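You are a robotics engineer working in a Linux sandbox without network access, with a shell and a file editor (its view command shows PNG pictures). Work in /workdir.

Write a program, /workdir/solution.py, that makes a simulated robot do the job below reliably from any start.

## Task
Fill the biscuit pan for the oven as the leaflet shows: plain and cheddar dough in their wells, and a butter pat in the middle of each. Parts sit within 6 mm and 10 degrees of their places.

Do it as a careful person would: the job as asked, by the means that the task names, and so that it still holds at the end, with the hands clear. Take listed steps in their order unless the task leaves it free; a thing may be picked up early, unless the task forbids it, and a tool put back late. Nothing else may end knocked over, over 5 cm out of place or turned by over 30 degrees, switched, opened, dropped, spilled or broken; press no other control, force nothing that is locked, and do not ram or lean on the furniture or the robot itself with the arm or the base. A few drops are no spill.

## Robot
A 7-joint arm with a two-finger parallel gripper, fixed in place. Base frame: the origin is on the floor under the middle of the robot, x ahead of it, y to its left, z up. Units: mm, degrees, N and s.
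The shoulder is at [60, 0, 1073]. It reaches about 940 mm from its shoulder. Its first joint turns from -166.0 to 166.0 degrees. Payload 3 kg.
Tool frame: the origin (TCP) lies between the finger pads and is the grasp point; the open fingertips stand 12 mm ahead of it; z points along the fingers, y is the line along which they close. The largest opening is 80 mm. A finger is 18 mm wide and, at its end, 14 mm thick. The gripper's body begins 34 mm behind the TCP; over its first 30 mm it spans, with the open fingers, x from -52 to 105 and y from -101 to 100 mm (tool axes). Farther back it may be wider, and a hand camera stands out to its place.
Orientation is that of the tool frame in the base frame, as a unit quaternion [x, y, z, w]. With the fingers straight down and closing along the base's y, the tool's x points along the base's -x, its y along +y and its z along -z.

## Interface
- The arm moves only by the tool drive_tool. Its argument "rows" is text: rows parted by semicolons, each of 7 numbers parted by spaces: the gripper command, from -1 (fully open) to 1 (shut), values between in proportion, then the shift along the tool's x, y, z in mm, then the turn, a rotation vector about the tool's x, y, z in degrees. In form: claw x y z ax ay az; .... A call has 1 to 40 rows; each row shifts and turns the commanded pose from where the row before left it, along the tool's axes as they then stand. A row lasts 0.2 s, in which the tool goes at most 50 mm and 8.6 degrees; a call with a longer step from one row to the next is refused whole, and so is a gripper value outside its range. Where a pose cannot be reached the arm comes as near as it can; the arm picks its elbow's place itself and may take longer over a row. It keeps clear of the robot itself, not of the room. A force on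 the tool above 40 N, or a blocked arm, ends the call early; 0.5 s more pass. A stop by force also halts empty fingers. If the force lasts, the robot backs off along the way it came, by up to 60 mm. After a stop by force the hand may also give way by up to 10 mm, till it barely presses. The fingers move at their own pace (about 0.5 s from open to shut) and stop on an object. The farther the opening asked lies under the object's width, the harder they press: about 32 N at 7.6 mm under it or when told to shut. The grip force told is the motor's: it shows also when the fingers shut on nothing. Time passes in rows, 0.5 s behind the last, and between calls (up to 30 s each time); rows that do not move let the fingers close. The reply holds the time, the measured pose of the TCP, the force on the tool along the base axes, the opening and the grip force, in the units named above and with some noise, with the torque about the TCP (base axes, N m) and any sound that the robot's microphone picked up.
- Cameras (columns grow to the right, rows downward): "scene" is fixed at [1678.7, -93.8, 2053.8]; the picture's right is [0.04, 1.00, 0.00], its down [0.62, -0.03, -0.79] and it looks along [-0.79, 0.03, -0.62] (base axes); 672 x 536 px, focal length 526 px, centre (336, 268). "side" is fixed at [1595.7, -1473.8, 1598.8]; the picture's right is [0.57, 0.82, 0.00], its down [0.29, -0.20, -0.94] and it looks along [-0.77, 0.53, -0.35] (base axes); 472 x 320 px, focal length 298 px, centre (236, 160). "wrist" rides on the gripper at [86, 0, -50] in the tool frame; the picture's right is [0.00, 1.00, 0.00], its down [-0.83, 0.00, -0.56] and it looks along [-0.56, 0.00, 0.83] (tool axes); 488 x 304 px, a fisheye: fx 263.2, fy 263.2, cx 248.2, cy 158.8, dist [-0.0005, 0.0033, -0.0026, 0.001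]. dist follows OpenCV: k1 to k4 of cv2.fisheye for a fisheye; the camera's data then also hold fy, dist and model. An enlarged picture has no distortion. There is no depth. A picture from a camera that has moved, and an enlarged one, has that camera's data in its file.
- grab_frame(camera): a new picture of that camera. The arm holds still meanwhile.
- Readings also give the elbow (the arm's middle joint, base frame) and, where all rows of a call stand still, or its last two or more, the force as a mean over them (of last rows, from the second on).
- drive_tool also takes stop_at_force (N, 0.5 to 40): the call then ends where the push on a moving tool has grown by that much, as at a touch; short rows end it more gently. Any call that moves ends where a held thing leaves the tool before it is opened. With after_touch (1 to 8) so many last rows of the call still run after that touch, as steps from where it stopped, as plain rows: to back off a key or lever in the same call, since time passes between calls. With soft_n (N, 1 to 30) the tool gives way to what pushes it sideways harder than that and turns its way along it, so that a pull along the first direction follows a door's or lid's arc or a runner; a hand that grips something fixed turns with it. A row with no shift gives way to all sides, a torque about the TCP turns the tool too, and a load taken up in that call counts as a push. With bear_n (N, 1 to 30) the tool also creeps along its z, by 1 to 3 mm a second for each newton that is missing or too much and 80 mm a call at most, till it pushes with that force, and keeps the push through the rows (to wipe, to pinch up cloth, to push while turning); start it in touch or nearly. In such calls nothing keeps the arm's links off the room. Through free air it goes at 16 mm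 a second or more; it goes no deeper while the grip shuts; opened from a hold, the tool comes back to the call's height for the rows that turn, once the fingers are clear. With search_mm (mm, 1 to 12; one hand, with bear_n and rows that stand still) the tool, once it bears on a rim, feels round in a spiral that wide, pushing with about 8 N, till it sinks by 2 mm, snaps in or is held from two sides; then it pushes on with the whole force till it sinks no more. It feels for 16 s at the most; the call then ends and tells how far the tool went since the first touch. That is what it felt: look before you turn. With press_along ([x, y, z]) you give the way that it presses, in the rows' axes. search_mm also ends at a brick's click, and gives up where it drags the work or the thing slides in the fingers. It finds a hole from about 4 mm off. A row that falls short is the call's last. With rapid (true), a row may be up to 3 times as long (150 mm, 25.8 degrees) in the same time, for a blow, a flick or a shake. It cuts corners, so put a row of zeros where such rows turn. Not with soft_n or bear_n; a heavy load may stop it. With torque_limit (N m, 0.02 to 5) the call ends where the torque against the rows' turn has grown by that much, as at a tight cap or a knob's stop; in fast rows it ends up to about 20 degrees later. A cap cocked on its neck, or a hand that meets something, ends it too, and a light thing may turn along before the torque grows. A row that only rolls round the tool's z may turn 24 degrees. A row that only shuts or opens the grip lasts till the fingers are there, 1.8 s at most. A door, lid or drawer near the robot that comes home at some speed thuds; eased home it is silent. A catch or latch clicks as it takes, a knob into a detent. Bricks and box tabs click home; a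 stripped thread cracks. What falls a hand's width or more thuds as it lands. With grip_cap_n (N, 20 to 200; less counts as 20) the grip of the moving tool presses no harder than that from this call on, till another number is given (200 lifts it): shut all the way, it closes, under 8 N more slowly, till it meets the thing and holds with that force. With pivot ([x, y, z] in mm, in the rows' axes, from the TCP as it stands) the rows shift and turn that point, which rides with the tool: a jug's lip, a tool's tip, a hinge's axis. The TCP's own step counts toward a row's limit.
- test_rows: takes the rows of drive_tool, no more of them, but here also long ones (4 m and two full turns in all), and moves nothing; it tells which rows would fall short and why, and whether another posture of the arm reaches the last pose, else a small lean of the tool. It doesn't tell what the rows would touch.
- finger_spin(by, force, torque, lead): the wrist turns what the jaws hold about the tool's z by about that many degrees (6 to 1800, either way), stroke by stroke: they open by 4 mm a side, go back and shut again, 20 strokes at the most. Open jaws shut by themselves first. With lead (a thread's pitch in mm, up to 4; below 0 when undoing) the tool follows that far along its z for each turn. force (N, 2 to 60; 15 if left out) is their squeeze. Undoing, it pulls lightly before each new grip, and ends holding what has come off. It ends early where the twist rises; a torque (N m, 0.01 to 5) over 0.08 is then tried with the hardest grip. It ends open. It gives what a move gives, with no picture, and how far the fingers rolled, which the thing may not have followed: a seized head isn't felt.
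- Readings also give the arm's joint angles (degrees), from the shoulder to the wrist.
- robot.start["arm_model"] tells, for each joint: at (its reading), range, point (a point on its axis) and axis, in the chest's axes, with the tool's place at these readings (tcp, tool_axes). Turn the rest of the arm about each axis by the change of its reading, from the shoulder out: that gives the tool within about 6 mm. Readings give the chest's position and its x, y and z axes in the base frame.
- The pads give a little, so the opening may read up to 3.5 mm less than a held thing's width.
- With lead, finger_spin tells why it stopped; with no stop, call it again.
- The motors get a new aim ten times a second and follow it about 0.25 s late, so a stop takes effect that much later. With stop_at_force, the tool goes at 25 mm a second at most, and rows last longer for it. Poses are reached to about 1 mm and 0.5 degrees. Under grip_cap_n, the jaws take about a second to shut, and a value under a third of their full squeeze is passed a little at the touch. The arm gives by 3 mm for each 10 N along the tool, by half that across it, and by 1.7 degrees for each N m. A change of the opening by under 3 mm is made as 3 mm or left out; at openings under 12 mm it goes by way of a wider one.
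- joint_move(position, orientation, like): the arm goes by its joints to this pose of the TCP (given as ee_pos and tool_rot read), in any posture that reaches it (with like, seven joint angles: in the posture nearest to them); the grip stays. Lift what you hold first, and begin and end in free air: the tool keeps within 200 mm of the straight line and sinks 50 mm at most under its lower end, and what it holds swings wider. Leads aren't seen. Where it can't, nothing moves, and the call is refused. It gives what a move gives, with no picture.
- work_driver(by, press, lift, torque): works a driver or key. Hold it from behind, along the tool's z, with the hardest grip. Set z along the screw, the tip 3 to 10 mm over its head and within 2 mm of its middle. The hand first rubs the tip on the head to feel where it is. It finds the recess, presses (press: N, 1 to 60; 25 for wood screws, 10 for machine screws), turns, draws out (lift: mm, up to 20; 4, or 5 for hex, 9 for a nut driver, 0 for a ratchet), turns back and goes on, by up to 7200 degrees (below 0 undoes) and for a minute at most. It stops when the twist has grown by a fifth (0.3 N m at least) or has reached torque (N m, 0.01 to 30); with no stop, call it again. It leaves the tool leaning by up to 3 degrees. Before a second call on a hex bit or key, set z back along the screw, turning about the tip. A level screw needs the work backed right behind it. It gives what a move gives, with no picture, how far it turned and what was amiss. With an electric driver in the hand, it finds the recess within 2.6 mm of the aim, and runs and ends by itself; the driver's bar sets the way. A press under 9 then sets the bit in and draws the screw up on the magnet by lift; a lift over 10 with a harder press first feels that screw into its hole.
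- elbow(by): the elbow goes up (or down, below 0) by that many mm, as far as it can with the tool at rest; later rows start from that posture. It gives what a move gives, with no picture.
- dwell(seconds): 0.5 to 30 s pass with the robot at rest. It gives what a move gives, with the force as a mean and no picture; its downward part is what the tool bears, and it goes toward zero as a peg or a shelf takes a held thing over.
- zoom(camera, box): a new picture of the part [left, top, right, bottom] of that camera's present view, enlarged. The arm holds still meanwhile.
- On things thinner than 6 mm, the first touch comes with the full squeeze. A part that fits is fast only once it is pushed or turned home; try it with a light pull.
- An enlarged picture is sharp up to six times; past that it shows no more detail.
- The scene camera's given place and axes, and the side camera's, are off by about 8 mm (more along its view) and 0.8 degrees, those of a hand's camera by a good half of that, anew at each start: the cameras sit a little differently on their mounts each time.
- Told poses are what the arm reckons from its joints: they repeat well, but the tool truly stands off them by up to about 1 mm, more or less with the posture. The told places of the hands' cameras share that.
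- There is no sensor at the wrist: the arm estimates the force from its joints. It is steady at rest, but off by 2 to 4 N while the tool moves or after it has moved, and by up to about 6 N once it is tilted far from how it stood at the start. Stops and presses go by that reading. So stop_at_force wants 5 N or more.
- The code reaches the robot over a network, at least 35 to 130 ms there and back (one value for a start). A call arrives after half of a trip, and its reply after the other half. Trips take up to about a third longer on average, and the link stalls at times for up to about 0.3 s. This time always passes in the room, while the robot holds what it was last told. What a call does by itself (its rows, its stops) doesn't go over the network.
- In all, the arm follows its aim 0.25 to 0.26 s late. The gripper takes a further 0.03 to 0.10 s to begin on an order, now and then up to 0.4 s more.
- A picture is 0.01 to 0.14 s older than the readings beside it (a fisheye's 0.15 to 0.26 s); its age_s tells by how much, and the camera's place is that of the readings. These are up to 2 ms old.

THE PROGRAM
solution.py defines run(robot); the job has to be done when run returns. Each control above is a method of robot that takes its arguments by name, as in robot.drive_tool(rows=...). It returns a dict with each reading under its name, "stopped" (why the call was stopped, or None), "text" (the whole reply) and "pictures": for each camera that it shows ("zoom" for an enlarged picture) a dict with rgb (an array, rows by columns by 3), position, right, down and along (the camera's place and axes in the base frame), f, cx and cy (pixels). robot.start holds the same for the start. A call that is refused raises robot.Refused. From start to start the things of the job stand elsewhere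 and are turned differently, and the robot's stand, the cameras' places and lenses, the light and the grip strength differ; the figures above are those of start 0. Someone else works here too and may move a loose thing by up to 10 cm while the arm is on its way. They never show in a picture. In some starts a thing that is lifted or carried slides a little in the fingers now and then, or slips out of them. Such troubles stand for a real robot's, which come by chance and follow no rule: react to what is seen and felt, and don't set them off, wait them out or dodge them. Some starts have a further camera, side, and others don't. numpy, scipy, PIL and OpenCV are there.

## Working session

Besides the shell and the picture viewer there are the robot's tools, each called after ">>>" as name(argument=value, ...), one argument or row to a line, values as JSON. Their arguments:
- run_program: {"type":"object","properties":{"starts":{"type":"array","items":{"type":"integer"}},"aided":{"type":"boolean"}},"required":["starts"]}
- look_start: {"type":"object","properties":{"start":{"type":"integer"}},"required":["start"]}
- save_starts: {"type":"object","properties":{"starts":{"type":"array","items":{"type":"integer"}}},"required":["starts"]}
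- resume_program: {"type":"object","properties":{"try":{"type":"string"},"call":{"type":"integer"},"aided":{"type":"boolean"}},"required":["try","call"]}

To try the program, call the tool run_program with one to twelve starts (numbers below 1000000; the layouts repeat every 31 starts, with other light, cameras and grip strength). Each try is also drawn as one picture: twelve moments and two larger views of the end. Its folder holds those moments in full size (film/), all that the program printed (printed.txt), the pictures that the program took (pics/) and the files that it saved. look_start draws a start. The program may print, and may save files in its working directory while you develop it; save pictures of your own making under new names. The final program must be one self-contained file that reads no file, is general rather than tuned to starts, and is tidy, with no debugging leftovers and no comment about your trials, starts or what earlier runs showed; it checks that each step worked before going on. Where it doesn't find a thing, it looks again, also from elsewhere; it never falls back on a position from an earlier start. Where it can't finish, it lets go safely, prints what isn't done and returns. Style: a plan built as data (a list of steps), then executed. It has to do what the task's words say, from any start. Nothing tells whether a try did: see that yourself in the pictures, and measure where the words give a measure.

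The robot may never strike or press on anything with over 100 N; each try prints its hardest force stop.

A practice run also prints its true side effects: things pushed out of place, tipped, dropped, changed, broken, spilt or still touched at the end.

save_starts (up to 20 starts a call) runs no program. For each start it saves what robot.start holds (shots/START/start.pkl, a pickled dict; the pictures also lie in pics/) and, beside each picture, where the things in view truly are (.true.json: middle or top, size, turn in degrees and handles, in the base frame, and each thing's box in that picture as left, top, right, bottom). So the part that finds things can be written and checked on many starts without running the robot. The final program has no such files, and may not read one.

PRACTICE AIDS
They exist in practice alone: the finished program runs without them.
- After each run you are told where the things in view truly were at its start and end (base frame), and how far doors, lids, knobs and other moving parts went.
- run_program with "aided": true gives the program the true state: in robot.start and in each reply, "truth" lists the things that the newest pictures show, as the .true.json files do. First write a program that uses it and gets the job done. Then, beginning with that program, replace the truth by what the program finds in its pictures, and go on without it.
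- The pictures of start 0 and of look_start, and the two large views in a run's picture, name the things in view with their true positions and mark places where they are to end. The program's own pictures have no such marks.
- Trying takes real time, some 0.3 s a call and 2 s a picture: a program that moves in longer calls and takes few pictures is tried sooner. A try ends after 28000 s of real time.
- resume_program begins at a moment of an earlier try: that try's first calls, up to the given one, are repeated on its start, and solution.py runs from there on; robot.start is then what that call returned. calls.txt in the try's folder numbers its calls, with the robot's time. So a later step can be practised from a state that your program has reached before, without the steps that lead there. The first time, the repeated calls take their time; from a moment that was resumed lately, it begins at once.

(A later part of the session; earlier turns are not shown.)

```bash
cd /workdir && sed -n 1,420p solution.py
```

```text
"""Fill the biscuit pan: plain dough, then cheddar dough, then a butter pat on each.

Lengths are in mm, angles in degrees; a pose is a 4 x 4 matrix in the robot's base frame.
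"""
from collections import Counter
from contextlib import suppress
from dataclasses import dataclass, field
from itertools import product

import cv2
import numpy as np
from scipy import ndimage
from scipy.spatial.transform import Rotation

# ---------------------------------------------------------------- the workplace

TABLE = 740.0
PAN_RADIUS, PAN_HEIGHT, PAN_FLOOR = 106.0, 17.0, 5.0
PAN_OUTLINE = 16.0  # height of the bevelled rim, the outline on its far side
PAN_BELLY = (105.5, 7.0)  # radius and height of the outline on its near side
WELL_RADIUS, WELL_PITCH = 31.5, 68.0
# The pan's frame lies on the table under the middle well, with x along the handle.
HANDLE = np.array([[108.0, 15.3], [132.0, 11.3], [183.0, 14.3]])  # (x, half width)
HANDLE_TIP = 195.0
BOARD = 7.5  # thickness of the pastry board and the butter slab
# The leaflet's frame lies in the middle of its lower edge, with x the way that it leans back.
LEAFLET_WIDTH, LEAFLET_DEPTH, LEAFLET_HEIGHT = 429.0, 190.0, 265.0

# ---------------------------------------------------------------- poses


def pose(position=(0, 0, 0), turn=(0, 0, 0)):
    """The pose at a position, turned by a rotation vector."""
    matrix = np.eye(4)
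    matrix[:3, :3] = cv2.Rodrigues(np.radians(np.asarray(turn, float)))[0]
    matrix[:3, 3] = position
    return matrix


def apply(matrix, points):
    return np.asarray(points, float) @ matrix[:3, :3].T + matrix[:3, 3]


def inverse(matrix):
    return np.linalg.inv(matrix)


def shifted(matrix, by):
    return pose(by) @ matrix


def turn_of(matrix):
    return Rotation.from_matrix(matrix[:3, :3]).as_rotvec(degrees=True)


def tilt_of(matrix):
    return np.degrees(np.arccos(np.clip(matrix[2, 2], -1, 1)))


def bearing(vector):
    return np.degrees(np.arctan2(vector[..., 1], vector[..., 0]))


def direction(angle):
    """Level unit vector(s) with that bearing."""
    angle = np.radians(angle)
    return np.stack([np.cos(angle), np.sin(angle), 0 * angle], -1)


def wrap(angle, period=360):
    return (angle + period / 2) % period - period / 2


def norm(vectors):
    return np.linalg.norm(vectors, axis=-1)


def apart(first, second):
    """Level distance between two poses."""
    return norm(first[:2, 3] - second[:2, 3])


def best_of(results):
    """Of pairs of a pose and its score, the best."""
    return max(results, key=lambda result: result[1], default=(np.eye(4), 0.0))


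# ---------------------------------------------------------------- pictures

# What the hand hides from its camera, as boxes in the tool frame: (low corner, high corner).
# A finger's y is counted from its pad.
FINGER = [((-9.3, 0, -6), (9.3, 14.5, 12)), ((-10.5, 4, -15), (10.5, 21, -6)),
          ((-10.5, 8, -36), (10.5, 27, -15))]
BODY = [((-20, -101, -112), (20, 101, -34)), ((-52, -18, -84), (-20, 18, -45)),
        ((70, -22, -84), (111, 22, -47)), ((-45, -45, -160), (45, 45, -108))]
# From the logarithms of red, green and blue to lightness, redness and paleness.
COLOUR = np.array([[0.5, 1.0, -0.15], [0.5, -1.2, -1.15], [0.0, 0.2, 1.0]], np.float32)
# Mean and spread of each material's colours, in the light and in shade, counted from that of the table top.
TINTS = {"plain": [((0.46, -0.111, 0.11), (0.25, 0.02, 0.09)), ((0.05, -0.115, 0.18), (0.2, 0.02, 0.08))],
         "cheddar": [((0.31, 0.045, -0.55), (0.22, 0.055, 0.22)), ((-0.03, 0.025, -0.98), (0.18, 0.07, 0.28)),
                     ((-0.25, 0.11, -1.45), (0.25, 0.08, 0.35))],
         "butter": [((0.41, -0.192, -0.26), (0.3, 0.025, 0.14)), ((0.1, -0.245, -0.48), (0.18, 0.025, 0.11))],
         "wood": [((0.2, -0.022, 0.02), (0.22, 0.022, 0.075)), ((-0.18, 0.0, -0.05), (0.26, 0.027, 0.12)),
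                  ((-0.25, 0.015, -0.33), (0.17, 0.025, 0.15)), ((-0.6, -0.005, -0.65), (0.2, 0.03, 0.2))]}
OTHER_TINTS = 0.5  # density of all other colours, on the scale of those above


def corners(box):
    return np.array(list(product(*zip(*box))), float)


class View:
    """A picture with its camera; `camera` has x to the right, y down and z along the view."""

    def __init__(self, picture, tool=None, opening=0.0):
        self.picture = picture
        self.told = np.eye(4)
        self.told[:3] = np.column_stack([picture[k] for k in ("right", "down", "along", "position")])
        self.camera = self.told
        self.tool, self.opening = tool, opening
        self.rgb = cv2.GaussianBlur(picture["rgb"].astype(np.float32), (0, 0), 0.7)
        self.open = np.ones(self.rgb.shape[:2], np.uint8)
        self.materials = {}

    def correct(self, mount):
        """Take the camera's true seat on the hand into account, and mask out the fingers."""
        self.camera = self.told @ mount
        self.open[:] = 1
        for box, side in product(FINGER, (-1, 1)):
            points = (corners(box) + [0, self.opening / 2, 0]) * [1, side, 1]
            self.blank(self.open, apply(self.tool, points), 3.0)
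        return self

    def blank(self, image, points, margin):
        """Clear the part of an image that a body with these corners covers."""
        outward = points - points.mean(0)
        pixels = self.project(points + margin * outward / norm(outward)[:, None])
        cv2.fillConvexPoly(image, cv2.convexHull(np.clip(pixels, -5000, 5000).astype(np.int32)), 0)

    def classify(self, wood):
        """Work out for each pixel how likely it shows each material."""
        colour = cv2.GaussianBlur(self.colour, (0, 0), max(0.6, self.picture["f"] / 350)) - wood
        glaring = self.rgb[..., 0] > 246  # such pixels are redder than they show

        def density(mean, spread):
            off = (colour - np.float32(mean)) / np.float32(spread)
            off[glaring & (off[..., 1] < 0), 1] /= 4
            return np.exp(-0.5 * np.einsum("...i,...i", off, off)) / np.float32(16 * np.prod(spread))

        densities = {name: sum(density(*tint) for tint in tints) for name, tints in TINTS.items()}
        total = sum(densities.values()) + OTHER_TINTS
        self.materials = {name: (value / total).astype(np.float32) for name, value in densities.items()}
        return self

    @property
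    def colour(self):
        return np.log(self.rgb + 6) @ COLOUR

    @property
    def eye(self):
        return self.camera[:3, 3]

    def project(self, points, camera=None):
        camera = self.camera if camera is None else camera
        local = (np.asarray(points, float) - camera[:3, 3]) @ camera[:3, :3]
        across, depth = local[..., :2], local[..., 2:]
        if self.picture.get("model") == "fisheye":
            radius = norm(across)[..., None] + 1e-9
            angle = np.minimum(np.arctan2(radius, depth), 1.4)
            bend = np.polyval([*self.picture["dist"][::-1], 1], angle ** 2)
            flat = across * angle * bend / radius
        else:
            flat = across / np.maximum(depth, 1e-3)
        return flat * self.picture["f"] + [self.picture["cx"] - 0.5, self.picture["cy"] - 0.5]

    def sample(self, image, pixels, blank=np.nan):
        """The image's values at these pixels; blank outside it and behind the fingers."""
        grid = np.clip(pixels, -9999, 9999).astype(np.float32).reshape(len(pixels), -1, 2)
        values = cv2.remap(image, grid, None, cv2.INTER_LINEAR, borderMode=cv2.BORDER_REPLICATE)
        values[cv2.remap(self.open, grid, None, cv2.INTER_NEAREST) == 0] = blank
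        return values.reshape(pixels.shape[:-1] + image.shape[2:])

    def at(self, points, image=None):
        return self.sample(self.colour if image is None else image, self.project(points))

    def pixels_per_mm(self, point):
        return self.picture["f"] / norm(point - self.eye)


def grid(middle, half, step, height):
    """Points of a level square, rows along y and columns along x."""
    ticks = np.arange(-half, half + step / 2, step)
    x, y = np.meshgrid(middle[0] + ticks, middle[1] + ticks)
    return np.dstack([x, y, np.full_like(x, height)])


def ring(inner, outer):
    """A filter kernel that averages over a ring (radii in cells)."""
    ticks = np.arange(-int(outer), int(outer) + 1)
    radius = np.hypot(*np.meshgrid(ticks, ticks))
    inside = ((radius >= inner) & (radius <= outer)).astype(np.float32)
    return inside / inside.sum()


def average(image, kernel, least=0.5):
    """Filter an image with gaps; blank where less than that share of the kernel is filled."""
    share = cv2.filter2D(np.isfinite(image).astype(np.float32), -1, kernel, borderType=0)
    total = cv2.filter2D(np.nan_to_num(image).astype(np.float32), -1, kernel, borderType=0)
    return np.where(share >= least, total / np.maximum(share, 1e-6), np.nan)


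def mean_of(stack, least=1):
    """The mean along the first axis, where at least so many values are there."""
    count = np.isfinite(stack).sum(0)
    return np.where(count >= least, np.nansum(stack, 0) / np.maximum(count, 1), np.nan)


def peaks(score, spacing, least):
    """Cells of the local maxima, best first."""
    score = np.nan_to_num(score, nan=-9.0)
    found = np.argwhere((score == ndimage.maximum_filter(score, spacing)) & (score >= least))
    return sorted(map(tuple, found), key=lambda cell: -score[cell])


# ---------------------------------------------------------------- fitting shapes to edges


def circle(radius, height, count, middle=(0, 0, 0)):
    """Points, tangents and outward normals of a level circle."""
    angles = (np.arange(count) + 0.5) * 360 / count
    outward = direction(angles)
    return radius * outward + [0, 0, height] + middle, direction(angles + 90), outward


def faces(eye, points, normals):
    """Cosine between the normals and the way to the eye."""
    way = eye - points
    return (way * normals).sum(-1) / norm(way)


class Pan:
    """Outline of the pan, to be found as a step from dark to light."""

    def edges(self, eye):
        points, tangents, outward = circle(PAN_RADIUS, PAN_OUTLINE, 150)
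        belly, facing = circle(*PAN_BELLY, 150)[0], faces(eye, points, outward)
        points = np.where(facing[:, None] > 0.1, belly, points)
        keep = (points[:, 0] < PAN_RADIUS - 4) & ((facing < 0.03) | (facing > 0.1))
        x = np.linspace(114, 180, 16)
        for side in (-1, 1):
            edge = np.column_stack([x, side * np.interp(x, *HANDLE.T), 0 * x + PAN_OUTLINE])
            points = np.vstack([points, edge])
            tangents = np.vstack([tangents, np.tile([-side, 0, 0], (len(x), 1))])
            keep = np.append(keep, faces(eye, edge, np.array([0, side, 0])) < 0.03)
        return points[keep], tangents[keep]

    def contrast(self, step):
        return step[..., 0]

    def distance(self, points):
        level, height = points[..., :2], points[..., 2]
        disc = box_distance(np.stack([norm(level) - PAN_RADIUS, height - PAN_HEIGHT], -1))
        well = norm(level[..., None, :] - WELLS[:, :2]).min(-1)
        hollow = box_distance(np.stack([well - WELL_RADIUS, PAN_FLOOR - height], -1))
        handle = box_distance(abs(points - [HANDLE_TIP - 48, 0, 0]) - [48, HANDLE[0, 1], PAN_HEIGHT])
        return np.minimum(np.maximum(disc, -hollow), handle)


PAN = Pan()
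WELLS = np.vstack([np.zeros(3), WELL_PITCH * direction(60.0 * np.arange(6))])  # 1 is next to the handle


@dataclass
class Marks:
    """Where edge points of a shape were found in a view."""
    view: View
    points: np.ndarray
    normals: np.ndarray
    pixels: np.ndarray
    weights: np.ndarray
    scale: float

    def misses(self, where, camera=None):
        """How far, in mm, the shape's edges lie off the marks."""
        shown = self.view.project(apply(where, self.points), camera)
        return ((shown - self.pixels) * self.normals).sum(-1) / self.scale


def mark_edges(view, shape, where, reach, hidden=None):
    """Look for each edge point of the shape within `reach` mm of where it should show."""
    points, tangents = shape.edges(apply(inverse(where), view.eye))
    placed = apply(where, points)
    pixels = view.project(placed)
    along = view.project(apply(where, points + 0.1 * tangents)) - pixels
    along /= norm(along)[:, None] + 1e-9
    normals = along[:, ::-1] * [-1, 1]
    scale = view.pixels_per_mm(where[:3, 3])
    step = max(0.5, 0.15 * scale)
    margin = 5
    count = int(max(reach * scale, 1.5) / step) + margin
    offsets = np.arange(-count, count + 1) * step
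    strips = (pixels[:, None, None] + offsets[:, None, None] * normals[:, None, None]
              + 2 * step * np.arange(-2, 3)[:, None] * along[:, None, None])
    profiles = view.sample(view.rgb, strips).mean(2) + 6
    profiles /= profiles.mean(1, keepdims=True)
    change = ndimage.gaussian_filter1d(profiles, 1.3, axis=1, order=1, truncate=3) @ COLOUR
    strength = shape.contrast(change * 5)[:, margin - 1:1 - margin]
    offsets = offsets[margin - 1:1 - margin]
    seen = np.isfinite(strength).all(1)
    if hidden is not None:
        seen &= ~hidden(view, placed)
    strength = strength[seen]
    before, middle, after = strength[:, :-2], strength[:, 1:-1], strength[:, 2:]
    ridge = np.where((middle >= before) & (middle > after), middle, 0)
    best = (np.minimum(ridge, 0.5 + 0.1 * ridge) * (1 - 0.4 * (offsets[1:-1] / offsets[-1]) ** 2)).argmax(1)
    rows = np.arange(len(best))
    before, middle, after = before[rows, best], middle[rows, best], after[rows, best]
    between = np.clip((after - before) / (2 * np.maximum(2 * middle - before - after, 1e-6)), -1, 1)
    found = pixels[seen] + (offsets[1:-1][best] + between * step)[:, None] * normals[seen]
    weights = np.clip((ridge[rows, best] - 0.04) / 0.1, 0, 1)
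    return Marks(view, points[seen], normals[seen], found, weights, scale)


def solve(misses, weights, spread, start, tolerance):
    """Robust Gauss-Newton steps on `misses`; `spread` is how far each unknown may plausibly go."""
    x = np.array(start, float)
    for _ in range(4):
        now = misses(x)
        slope = np.column_stack([(misses(x + 0.01 * unit) - now) / 0.01 for unit in np.eye(len(x))])
        trust = weights / (1 + (now / tolerance) ** 2) ** 2
        prior = 1 / np.square(spread)
        x -= np.linalg.solve(slope.T @ (slope * trust[:, None]) + np.diag(prior),
                             slope.T @ (trust * now) + prior * x)
    return x


def support(marks, where, tolerance):
    """The share of the visible edge points that were found where they belong."""
    hits = np.concatenate([(abs(m.misses(where)) < max(tolerance, 0.8 / m.scale)) * m.weights for m in marks])
    return hits.mean() if len(hits) >= 12 else 0.0


def calibrate(views, pan):
    """Fit the pan's place together with the seat of the hand camera; returns both and the support."""
    def unpack(x):
        return pan @ pose([*x[:2], 0], [0, 0, x[2]]), pose(x[3:6], x[6:])

    x = np.zeros(9)
    for reach in (14, 8, 4, 2, 2):
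        where, mount = unpack(x)
        marks = [mark_edges(view.correct(mount), PAN, where, reach) for view in views]

        def misses(x):
            where, mount = unpack(x)
            return np.concatenate([m.misses(where, m.view.told @ mount) for m in marks])

        weights = np.concatenate([m.weights for m in marks])
        x = solve(misses, weights, [50, 50, 20, 4, 4, 6, 0.5, 0.5, 0.5], x, reach / 2)
    where, mount = unpack(x)
    for view in views:
        view.correct(mount)
    return where, mount, support(marks, where, 1.2)


def spot_pan(view, middle, half):
    """Search a square of the table for a dark disc with a handle; returns its pose and a score."""
    step, angles = 5.0, np.arange(0, 360, 2.0)
    points = grid(middle, half, step, TABLE + PAN_HEIGHT)
    light = view.at(points)[..., 0]
    # Light things no wider than a dough round are wiped out, so that a filled pan is dark too.
    wiped = ndimage.grey_opening(np.nan_to_num(light, nan=9.0), footprint=ring(0, 36 / step) > 0) + 0 * light
    inside = average(wiped, ring(0, 96 / step))
    contrast = average(light, ring(116 / step, 135 / step), 0.4) - inside
    spokes = np.arange(40)[:, None] * direction(angles).T[1::-1, None]
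    found = []
    for cell in peaks(contrast, 15, 0.4)[:6]:
        rays, wiped_rays = (ndimage.map_coordinates(image, np.reshape(cell, (2, 1, 1)) + spokes, order=1, cval=np.nan)
                            for image in (light, wiped))
        limit = inside[cell] + 0.55 * contrast[cell]
        dark = rays < limit
        rim = ((wiped_rays[16:19] < limit).all(0) & (rays[24] > limit)).mean()
        handle = ndimage.uniform_filter1d(dark[25:37].mean(0), 5, mode="wrap")
        handle -= ndimage.uniform_filter1d(dark[25:37].mean(0), 21, mode="wrap")
        found.append((pose([*points[cell][:2], TABLE], [0, 0, angles[handle.argmax()]]),
                      rim * min(1.0, handle.max() / 0.45)))
    return best_of(found)


FIXED = 0.001  # the spread of what a fit may not change


def box_distance(offsets):
    """Signed distance to a box, from how far a point lies beyond each pair of its faces."""
    return norm(np.maximum(offsets, 0)) + np.minimum(offsets.max(-1), 0)


class Food:
    """A piece's outline, to be found as any change of colour."""

    def contrast(self, step):
        return norm(step * [1.0, 4.0, 1.5])

    def bottom(self, where):
        """The height of its lowest point."""
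        return apply(where, self.hull(self.rounding))[:, 2].min() - self.rounding


class Round(Food):
    """A dough round, in its own frame: the origin in its middle and z along its axis."""
    width, height, rounding = 54.0, 28.0, 4.0
    spin = FIXED  # how far a fit may turn it about its axis

    def edges(self, eye):
        """The rim of the domed top, which shows higher on its far side, and the near part of the foot."""
        top, tangents, outward = circle(26.2, 10.8, 64)
        foot, wall = circle(25.9, -11.5, 64)[0], faces(eye, top, outward)
        top[:, 2] -= np.clip(wall / 0.2, -1, 1)
        return np.vstack([top, foot[wall > 0.15]]), np.vstack([tangents, tangents[wall > 0.15]])

    def hull(self, inset=0.0):
```

```bash
cd /workdir && sed -n 420,900p solution.py
```

```text
    def hull(self, inset=0.0):
        return np.vstack([circle(self.width / 2 - inset, side * (self.height / 2 - inset), 24)[0] for side in (-1, 1)])

    def face(self):
        return np.vstack([circle(radius, 11, 16)[0] for radius in (19, 23)])

    def distance(self, points):
        return box_distance(np.stack([norm(points[..., :2]) - self.width / 2,
                                      abs(points[..., 2]) - self.height / 2], -1))


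class Pat(Food):
    """A butter pat, in its own frame: the origin in its middle and z across its thickness."""
    width, height, rounding = 24.0, 13.0, 1.3
    spin = 15.0
    half = np.array([width, width, height]) / 2

    def edges(self, eye):
        points, tangents = [], []
        axes = np.eye(3)
        for axis, first, second in product(range(3), (-1, 1), (-1, 1)):
            normals = [first * axes[axis - 1], second * axes[axis - 2]]
            middle = sum(normals) * (self.half - 0.38)  # the edges are rounded
            low, high = sorted(faces(eye, middle, normal) for normal in normals)
            if high > 0.15 and not 0 < low < 0.1 or high > 0 > low and axis == 2:
                reach = self.half[axis] - 2.5
                line = middle + np.arange(-reach, reach + 0.1, 1.9)[:, None] * axes[axis]
                points.append(line)
                tangents.append(np.tile(axes[axis], (len(line), 1)))
        return np.vstack(points), np.vstack(tangents)

    def hull(self, inset=0.0):
        return corners((inset - self.half, self.half - inset))

    def face(self):
        return grid((0, 0), 8, 4, self.height / 2).reshape(-1, 3)

    def distance(self, points):
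        return box_distance(abs(points) - self.half)


class Leaflet:
    """The leaflet with its stand, as a wedge; its outline is a step from paper to wood."""

    def edges(self, eye):
        side, slope = np.array([0, LEAFLET_WIDTH / 2, 0]), np.array([LEAFLET_DEPTH, 0, LEAFLET_HEIGHT]) / 3
        path = np.array([side + slope, side, -side, slope - side])
        ways = np.diff(path, axis=0)
        points = path[:-1, None] + np.linspace(0.04, 0.96, 32)[:, None] * ways[:, None]
        return points.reshape(-1, 3), np.repeat(ways / norm(ways)[:, None], 32, 0)

    def contrast(self, step):
        return -step[..., 2]

    def distance(self, points):
        x, y, z = np.moveaxis(points, -1, 0)
        sheet = (z * LEAFLET_DEPTH - x * LEAFLET_HEIGHT) / np.hypot(LEAFLET_DEPTH, LEAFLET_HEIGHT)
        return box_distance(np.stack([np.maximum(sheet, z - LEAFLET_HEIGHT), abs(y) - LEAFLET_WIDTH / 2,
                                      x - LEAFLET_DEPTH], -1))


ROUND, PAT, LEAFLET = Round(), Pat(), Leaflet()
SHAPES = {"plain": ROUND, "cheddar": ROUND, "butter": PAT}


def fit(shape, where, views, spread, reaches, hidden=None, axes=np.eye(4), floor=None):
    """Move a shape onto its edges in the views; returns its pose and the support.

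    `spread` tells how far it may plausibly shift along and turn about the given axes.
    With a floor, it stays resting on that height.
    """
    frame = axes.copy()
    frame[:3, 3] = where[:3, 3]
    inside = inverse(frame) @ where

    def moved(x):
        place = frame @ pose(x[:3], x[3:]) @ inside
        return place if floor is None else shifted(place, [0, 0, floor - shape.bottom(place)])

    x = np.zeros(6)
    for reach in reaches:
        marks = [mark_edges(view, shape, moved(x), reach, hidden) for view in views]
        weights = np.concatenate([m.weights * min(1.0, m.scale / 2) for m in marks])
        x = solve(lambda x: np.concatenate([m.misses(moved(x)) for m in marks]),
                  weights, spread, x, max(reach / 2, 0.8))
    return moved(x), support(marks, moved(x), 1.0)


def slide(kind, where, views, span):
    """Slide a piece to where its outline best parts its kind's colour from the rest.

    Returns the pose and how well it does so, from 0 to 1.
    """
    shifts, steps = grid((0, 0), span, 1.5, 0).reshape(-1, 3), []
    for view in views:
        hull = cv2.convexHull(view.project(apply(where, SHAPES[kind].hull(1.0))).astype(np.float32))[:, 0]
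        lengths = np.cumsum(norm(hull - np.roll(hull, 1, 0)))
        outline = np.column_stack([np.interp(np.arange(40) / 40 * lengths[-1], lengths, part, period=lengths[-1])
                                   for part in hull.T])
        outward = outline - outline.mean(0)
        outward *= 2.5 * view.pixels_per_mm(where[:3, 3]) / norm(outward)[:, None]
        outlines = outline + (view.project(where[:3, 3] + shifts) - view.project(where[:3, 3]))[:, None]
        inside, outside = (view.sample(view.materials[kind], outlines + side * outward) for side in (-1, 1))
        steps.append((inside - outside).T)
    scores = np.nan_to_num(mean_of(np.vstack(steps), 12))
    return shifted(where, shifts[scores.argmax()]), scores.max()


# ---------------------------------------------------------------- what lies on the table

# For a find to count: many things are as pale as plain dough, and cheddar stands out little from the wood.
LEAST_SCORE = {"plain": 0.48, "cheddar": 0.28, "butter": 0.35}


@dataclass(frozen=True)
class Step:
    """Put a piece of this kind into that well."""
    kind: str
    well: int

    def __str__(self):
        return f"{self.kind} for well {self.well}"


@dataclass(eq=False)
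class Piece:
    kind: str
    pose: np.ndarray
    views: list = field(default_factory=list)  # the views that show it where it lies now

    @property
    def shape(self):
        return SHAPES[self.kind]

    @property
    def middle(self):
        return self.pose[:3, 3]

    def hull(self):
        return apply(self.pose, self.shape.hull())

    def distance(self, points):
        return self.shape.distance(apply(inverse(self.pose), points))


def layers(views, points, material, within=480):
    """For each view, how likely it shows a material at these points; blank where it is too far."""
    return np.array([np.where(norm(points - view.eye) < within, view.at(points, view.materials[material]), np.nan)
                     for view in views])


def tint(views, kind, where):
    """The share of a piece's top that has the colour of its kind; blank where no view shows it."""
    return mean_of(layers(views, apply(where, SHAPES[kind].face()), kind).ravel(), 16)


def showing(views, kind, where):
    """The nearest of the views that have that place in sight."""
    views = [view for view in views if np.isfinite(tint([view], kind, where))]
    return sorted(views, key=lambda view: -view.pixels_per_mm(where[:3, 3]))[:5]


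def wood_colour(views, pan):
    """The colour of the table round the pan, by which the light's cast is taken out."""
    points = apply(pan, np.vstack([circle(radius, 0, 90)[0] for radius in (120, 128)]))
    return np.nanmedian(np.vstack([view.at(points) for view in views]), 0)


class Scene:
    """What the pictures have shown: the pan, the leaflet, the food and any other clutter."""

    def __init__(self):
        self.pan = self.leaflet = self.clutter = None
        self.pieces = []
        self.vacant = {ROUND: [], PAT: []}  # flat spots from which a piece has been taken

    # ---- places in the pan

    def in_pan(self, where):
        return apart(where, self.pan) < PAN_RADIUS + 10

    def occupant(self, shape, well):
        """The piece of that shape in or over the well, if any."""
        middle = self.pan @ pose(WELLS[well])
        return next((piece for piece in self.pieces if piece.shape is shape and apart(piece.pose, middle) < 20), None)

    def seat(self, step):
        """Where the step's piece belongs: a pat lies midway between the middles of its well and its dough."""
        seat = self.pan @ pose(WELLS[step.well] + [0, 0, PAN_FLOOR + ROUND.height / 2])
        if SHAPES[step.kind] is PAT:
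            dough = self.occupant(ROUND, step.well)
            offset = (dough.middle - seat[:3, 3]) / 2 if dough else np.zeros(3)
            seat = shifted(seat, [*offset[:2], (ROUND.height + PAT.height) / 2])
        return seat

    def is_done(self, step):
        piece = self.occupant(SHAPES[step.kind], step.well)
        if piece is None or piece.kind != step.kind:
            return False
        miss = inverse(self.seat(step)) @ piece.pose
        square = piece.shape is ROUND or abs(wrap(bearing(miss[:, 0]), 90)) < 6.5
        return norm(miss[:2, 3]) < (5 if piece.shape is ROUND else 3.8) and abs(miss[2, 3]) < 3.5 \
            and tilt_of(miss) < 7 and square

    # ---- room for the hand

    def food_clearance(self, points, ignore):
        """Distance from the points to the nearest other piece, as far as that is near."""
        nearest = np.full(points.shape[:-1], np.inf)
        for piece in self.pieces:
            if piece is not ignore:
                near = norm(points - piece.middle) < piece.shape.width
                nearest[near] = np.minimum(nearest[near], piece.distance(points[near]))
        return nearest

    def pan_clearance(self, points):
        return PAN.distance(apply(inverse(self.pan), points))

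    def leaflet_clearance(self, points):
        if self.leaflet is None:
            return np.full(points.shape[:-1], np.inf)
        return LEAFLET.distance(apply(inverse(self.leaflet), points))

    def cluttered(self, points):
        """How likely the points lie inside something that is neither food nor the pan."""
        origin, steps, cells = self.clutter
        return ndimage.map_coordinates(cells, np.moveaxis((points - origin) / steps, -1, 0)[::-1], order=1)

    def strangers(self, view, points):
        """How much food shows at these points that is none of the known pieces."""
        food = sum(view.materials[kind] for kind in SHAPES)
        for piece in self.pieces:
            view.blank(food, piece.hull(), 4.0)
        return mean_of(view.at(points, food))

    # ---- measuring pieces

    def hiding(self, subject):
        """A test for which points the other things hide from a view."""
        def hidden(view, points):
            way = view.eye - points
            rays = points + np.array([2, 4, 7, 11, 16, 22, 30, 40, 52])[:, None, None] * way / norm(way)[:, None]
            covered = self.food_clearance(rays, subject) < 0.3
            return (covered if subject is None else covered | (self.pan_clearance(rays) < 0)).any(0)
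        return hidden

    def floors(self, where):
        """Heights on which a piece may rest at that place."""
        if self.in_pan(where):
            return TABLE + np.array([PAN_FLOOR, PAN_HEIGHT, PAN_FLOOR + ROUND.height])
        return TABLE + np.array([0, BOARD])

    def measure(self, piece, start, views):
        """Fit the piece to the views, lying flat or, where that fits clearly better, tilted.

        Returns its pose and the support.
        """
        kind, shape, hidden = piece.kind, piece.shape, self.hiding(piece)
        floors = [floor for floor in self.floors(start) if abs(floor - shape.bottom(start)) < 15]

        def resting(floor, tilt=(0, 0, 0)):
            where = pose(start[:3, 3], tilt) @ pose(turn=[0, 0, bearing(start[:, 0])])
            return shifted(where, [0, 0, floor - shape.bottom(where)])

        def refined(where, freedom, reach, floor=None):
            where, share = fit(shape, where, views, [5, 5, *freedom, shape.spin], (reach, 2.5, 1.5), hidden,
                               floor=floor)
            sunk = shape.rounding - self.pan_clearance(apply(where, shape.hull(shape.rounding))).min()
            return where, share - 0.06 * max(sunk - 1.5, 0)  # nothing lies inside the iron

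        flat = best_of(result for where in map(resting, floors)
                       for result in (refined(where, [FIXED] * 3, 6),
                                      refined(slide(kind, where, views, 12)[0], [FIXED] * 3, 3)))
        floors, pin = (floors, None) if self.in_pan(start) else ([TABLE], TABLE)
        guesses = sorted((slide(kind, resting(floor, 16 * way), views, 12)
                          for way in direction(np.arange(0, 360, 45.0)) for floor in floors), key=lambda pair: -pair[1])
        tilted = best_of([refined(start, [4, 10, 10], 3, pin), refined(start, [4, 10, 10], 6, pin),
                          *(refined(guess, [4, 10, 10], 3, pin) for guess, _ in guesses[:3])])
        return flat if flat[1] > tilted[1] - (0.12 if tilt_of(tilted[0]) < 6 else 0.04) else tilted

    def confirm(self, piece, views, least, least_tint):
        """Bring a piece up to date with new views; tells whether they show it about where it was."""
        views = showing(views, piece.kind, piece.pose)
        if not views:
            return False
        where, share = self.measure(piece, piece.pose, views)
        if not (share > least and tint(views, piece.kind, where) > least_tint):
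            return False
        if piece.views and apart(where, piece.pose) < 4:
            views = showing(views + piece.views, piece.kind, where)
            where = self.measure(piece, where, views)[0]
        piece.pose, piece.views = where, views
        return True

    def candidates(self, kind, views):
        """Places that have the colour and size of that kind, best first."""
        shape = SHAPES[kind]
        step, middle = 2.5, apply(self.pan, [60, -40, 0])
        inner, outer = (ring(4, 9), ring(13, 16)) if shape is ROUND else (ring(0, 3.6), ring(8, 10))
        tops = TABLE + shape.height + np.array([-2, 6, 17, 31])
        scores = []
        for top in tops:
            points = grid(middle, 460, step, top)
            share = mean_of(layers(views, points, kind), 2)
            score = average(share, inner, 0.7) - 0.6 * np.nan_to_num(average(share, outer))
            score[self.leaflet_clearance(points) < 5] = 0
            if top > tops[1]:
                score[norm(points - self.pan[:3, 3]) > PAN_RADIUS + 40] = 0
            scores.append(np.nan_to_num(score))
        for cell in peaks(np.max(scores, 0), 9, 0.3)[:16]:
            top = tops[np.argmax([score[cell] for score in scores])]
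            yield np.array([*points[cell][:2], top - shape.height / 2])

    def discover(self, kind, views, wanted):
        """Add so many of the pieces of that kind that the views show and that aren't known yet."""
        shape, found = SHAPES[kind], {}
        for middle in self.candidates(kind, views):
            piece = Piece(kind, pose(middle), showing(views, kind, pose(middle)))
            if not piece.views or any(other.shape is shape and norm(other.middle - middle) < 0.7 * shape.width
                                      for other in [*self.pieces, *found]):
                continue
            if shape is PAT:
                tries = [fit(PAT, pose(middle, [0, 0, turn]), piece.views, [4, 4, 3, 2, 2, 15], (4, 2.5, 1.5))
                         for turn in (0, 30, 60)]
                piece.pose = best_of(tries)[0]
            piece.pose, share = self.measure(piece, piece.pose, piece.views)
            score = (share + slide(kind, piece.pose, piece.views, 0)[1]) / 2
            if score > LEAST_SCORE[kind] and tint(piece.views, kind, piece.pose) > 0.3:
                found[piece] = score
        self.pieces += sorted(found, key=found.get, reverse=True)[:wanted]

    # ---- looking over the whole table

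    def find_leaflet(self, views):
        """Find the leaflet by its lower edge, which crosses the table beyond the handle."""
        step, half = 3.0, LEAFLET_WIDTH / 2
        around = self.pan @ pose([300, -60, 0]) if self.leaflet is None else self.leaflet
        points = grid(around[:3, 3], 480, step, TABLE)
        paper = np.nan_to_num(1 - np.fmax.reduce(layers(views, points, "wood", 700)), nan=0.5)
        probes = [(x, y, np.sign(x)) for x in (-16, -5, 5, 16) for y in np.linspace(-half, half, 43)]
        probes += [(x, side * (half + y), -2 * np.sign(y))
                   for x in (3, 8, 13) for side in (-1, 1) for y in (-24, -14, -5, 5, 14, 24)]
        probes, weights = np.array(probes) * [1, 1, 0], np.array(probes)[:, 2]
        shifts, best = np.array(list(product(np.arange(-80, 80, 4), np.arange(-180, 180, 6), [0]))), 0.2
        for turn in np.arange(-12, 12.1, 1.5):
            cells = (apply(around, apply(pose(turn=[0, 0, turn]), probes) + shifts[:, None]) - points[0, 0]) / step
            scores = ndimage.map_coordinates(paper, [cells[..., 1], cells[..., 0]], order=1) @ weights
            scores *= 2 / abs(weights).sum()
            if scores.max() > best:
                best, self.leaflet = scores.max(), around @ pose(shifts[scores.argmax()], [0, 0, turn])
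        if self.leaflet is not None:
            self.leaflet = fit(LEAFLET, self.leaflet, views, [10, 10, FIXED, FIXED, FIXED, 3], (12, 8, 5, 3, 2))[0]

    def map_clutter(self, views):
        """Keep the low cells through which no view sees bare wood, other than food and the pan."""
        steps = np.array([4.0, 4.0, 8.0])
        points = np.array([grid(apply(self.pan, [60, -40, 0]), 440, steps[0], TABLE + 2 + steps[2] * level)
                           for level in range(6)])
        wood = np.fmax.reduce(layers(views, points.reshape(-1, *points.shape[2:]), "wood")).reshape(points.shape[:-1])
        cells = np.nan_to_num(1 - wood, nan=0.3)
        cells[self.food_clearance(points, None) < 6] = 0
        cells[:, self.pan_clearance(points[0]) < 8] = 0
        self.clutter = (points[0, 0, 0], steps, cells)

    def update(self, pan, views, wanted):
        """Take in a fresh set of views; tells whether they show all the pieces wanted."""
        for piece in self.pieces:
            if self.in_pan(piece.pose) and norm(pan - self.pan).max() > 3:
                piece.pose, piece.views = pan @ inverse(self.pan) @ piece.pose, []
        self.pan = pan
        self.find_leaflet(views)
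        self.pieces = [piece for piece in self.pieces if self.confirm(piece, views, 0.5, 0.5)]
        for kind, number in wanted.items():
            missing = number - sum(piece.kind == kind for piece in self.pieces)
            if missing > 0:
                self.discover(kind, views, missing)
        self.map_clutter(views)
        return len(self.pieces) == sum(wanted.values())


# ---------------------------------------------------------------- the arm

DOWN = np.diag([-1.0, 1.0, -1.0, 1.0])  # fingers down, the hand camera looking along x
UPPER_ARM, FOREARM, FOREARM_DROP = 326.6, 392.8, 12.1
WRIST_BACK, WRIST_SIDE = 207.0, 88.0  # the wrist's place from the TCP: along and across the tool
RADII = (290.0, 770.0)  # from the shoulder's axis, between which an upright tool moves freely
MID_ROLL, HALF_ROLL = 45.0, 152.0  # of the last joint
CRUISE = TABLE + 60  # nothing that the hand passes over stands this high
FULL_OPENING = 80.0
GRIP_FORCE = 2.6  # enough to carry a piece, and well under what marks it
HOLD_FORCE = 0.9  # more than empty fingers show
CLEAR = TABLE + LEAFLET_HEIGHT + 90  # for the TCP, where the arm changes its posture


class Trouble(Exception):
    """Something isn't as expected, and the table has to be looked over again."""


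class Short(Trouble):
    """The arm didn't get to its goal."""


def box_edges(box, spacing):
    ticks = [np.linspace(low, high, int((high - low) / spacing) + 2) for low, high in zip(*box)]
    points = np.array(list(product(*ticks)))
    return points[((points == box[0]) | (points == box[1])).sum(1) >= 2]


def hand_points(opening):
    """Points on the fingers and the gripper's body, in the tool frame."""
    finger = np.vstack([box_edges(box, 7) for box in FINGER]) + [0, opening / 2, 0]
    return np.vstack([finger, finger * [1, -1, 1], *(box_edges(box, 22) for box in BODY)])


def carried(tools, points):
    """The points at each of several poses."""
    return points @ tools[:, :3, :3].transpose(0, 2, 1) + tools[:, None, :3, 3]


def yaw_of(tool):
    return np.degrees(np.arctan2(-tool[..., 1, 0] - tool[..., 0, 1], tool[..., 1, 1] - tool[..., 0, 0]))


class Arm:
    """Moves the hand, works its fingers and takes pictures."""

    def __init__(self, robot):
        self.robot, self.state = robot, robot.start
        self.shoulder = np.add(self.state["chest position"], self.state["arm_model"]["point"][1])
        self.opening = FULL_OPENING
        self.lens = View(self.state["pictures"]["wrist"])
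        self.seat = inverse(self.tool) @ self.lens.told

    @property
    def tool(self):
        return pose(self.state["ee_pos"], Rotation.from_quat(self.state["tool_rot"]).as_rotvec(degrees=True))

    def spare_reach(self, tools):
        """How far, roughly in mm, the arm stays from its limits; negative where a pose is out of reach."""
        x, y, z, tcp = np.moveaxis(tools[..., :3, :], -1, 0)
        line = flange = tcp - WRIST_BACK * z - self.shoulder
        for _ in range(4):
            length = norm(line)
            corner = (length ** 2 + FOREARM ** 2 - UPPER_ARM ** 2) / (2 * length * FOREARM)
            pitch = np.arcsin(line[..., 2] / length) - np.arccos(np.clip(corner, -1, 1)) - np.radians(FOREARM_DROP)
            pitch = np.maximum(pitch, np.radians(-52))[..., None]  # where steeper, the elbow can swing out
            forearm = direction(bearing(line)) * np.cos(pitch) + np.sin(pitch) * [0, 0, 1]
            across = forearm - (forearm * z).sum(-1)[..., None] * z
            line = flange - WRIST_SIDE * across / norm(across)[..., None]
        roll = np.degrees(np.arctan2(-(across * y).sum(-1), -(across * x).sum(-1)))
        return np.min([UPPER_ARM + FOREARM - 2.5 - norm(line),
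                       (HALF_ROLL - abs(wrap(roll - MID_ROLL))) / 2,
                       (HALF_ROLL - abs(wrap(yaw_of(tools) - bearing(line) - MID_ROLL))) / 2,
                       np.degrees(np.arcsin(norm(across))) - 14,
                       (across * direction(bearing(line))).sum(-1) * 200,
                       norm((tcp - self.shoulder)[..., :2]) - RADII[0] + 40], 0)

    def unwound_yaw(self, tool):
        """The tool's yaw, counted so that going from one to another keeps within the last joint's range."""
        middle = bearing(tool[..., :3, 3] - self.shoulder) + MID_ROLL
        return middle + wrap(yaw_of(tool) - middle)

    def between(self, start, end, stride):
        """Poses on the straight way from start to end, at most a row apart."""
        def parts(tool):
            yaw = self.unwound_yaw(tool)
            return np.array([*tool[:3, 3], *turn_of(tool @ DOWN @ pose(turn=[0, 0, -yaw])), yaw])

        first, change = parts(start), parts(end) - parts(start)
        count = int(max(norm(change[:3]) / stride, (norm(change[3:6]) + abs(change[6])) / 8)) + 1
        return [pose(p[:3], p[3:6]) @ pose(turn=[0, 0, p[6]]) @ DOWN
                for p in first + change * np.arange(1, count + 1)[:, None] / count]

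    def rows(self, path, stride):
        rows, last = [], self.tool
        for goal in path:
            for tool in self.between(last, goal, stride):
                step, last = inverse(last) @ tool, tool
                rows.append([*step[:3, 3], *turn_of(step)])
        return rows
```

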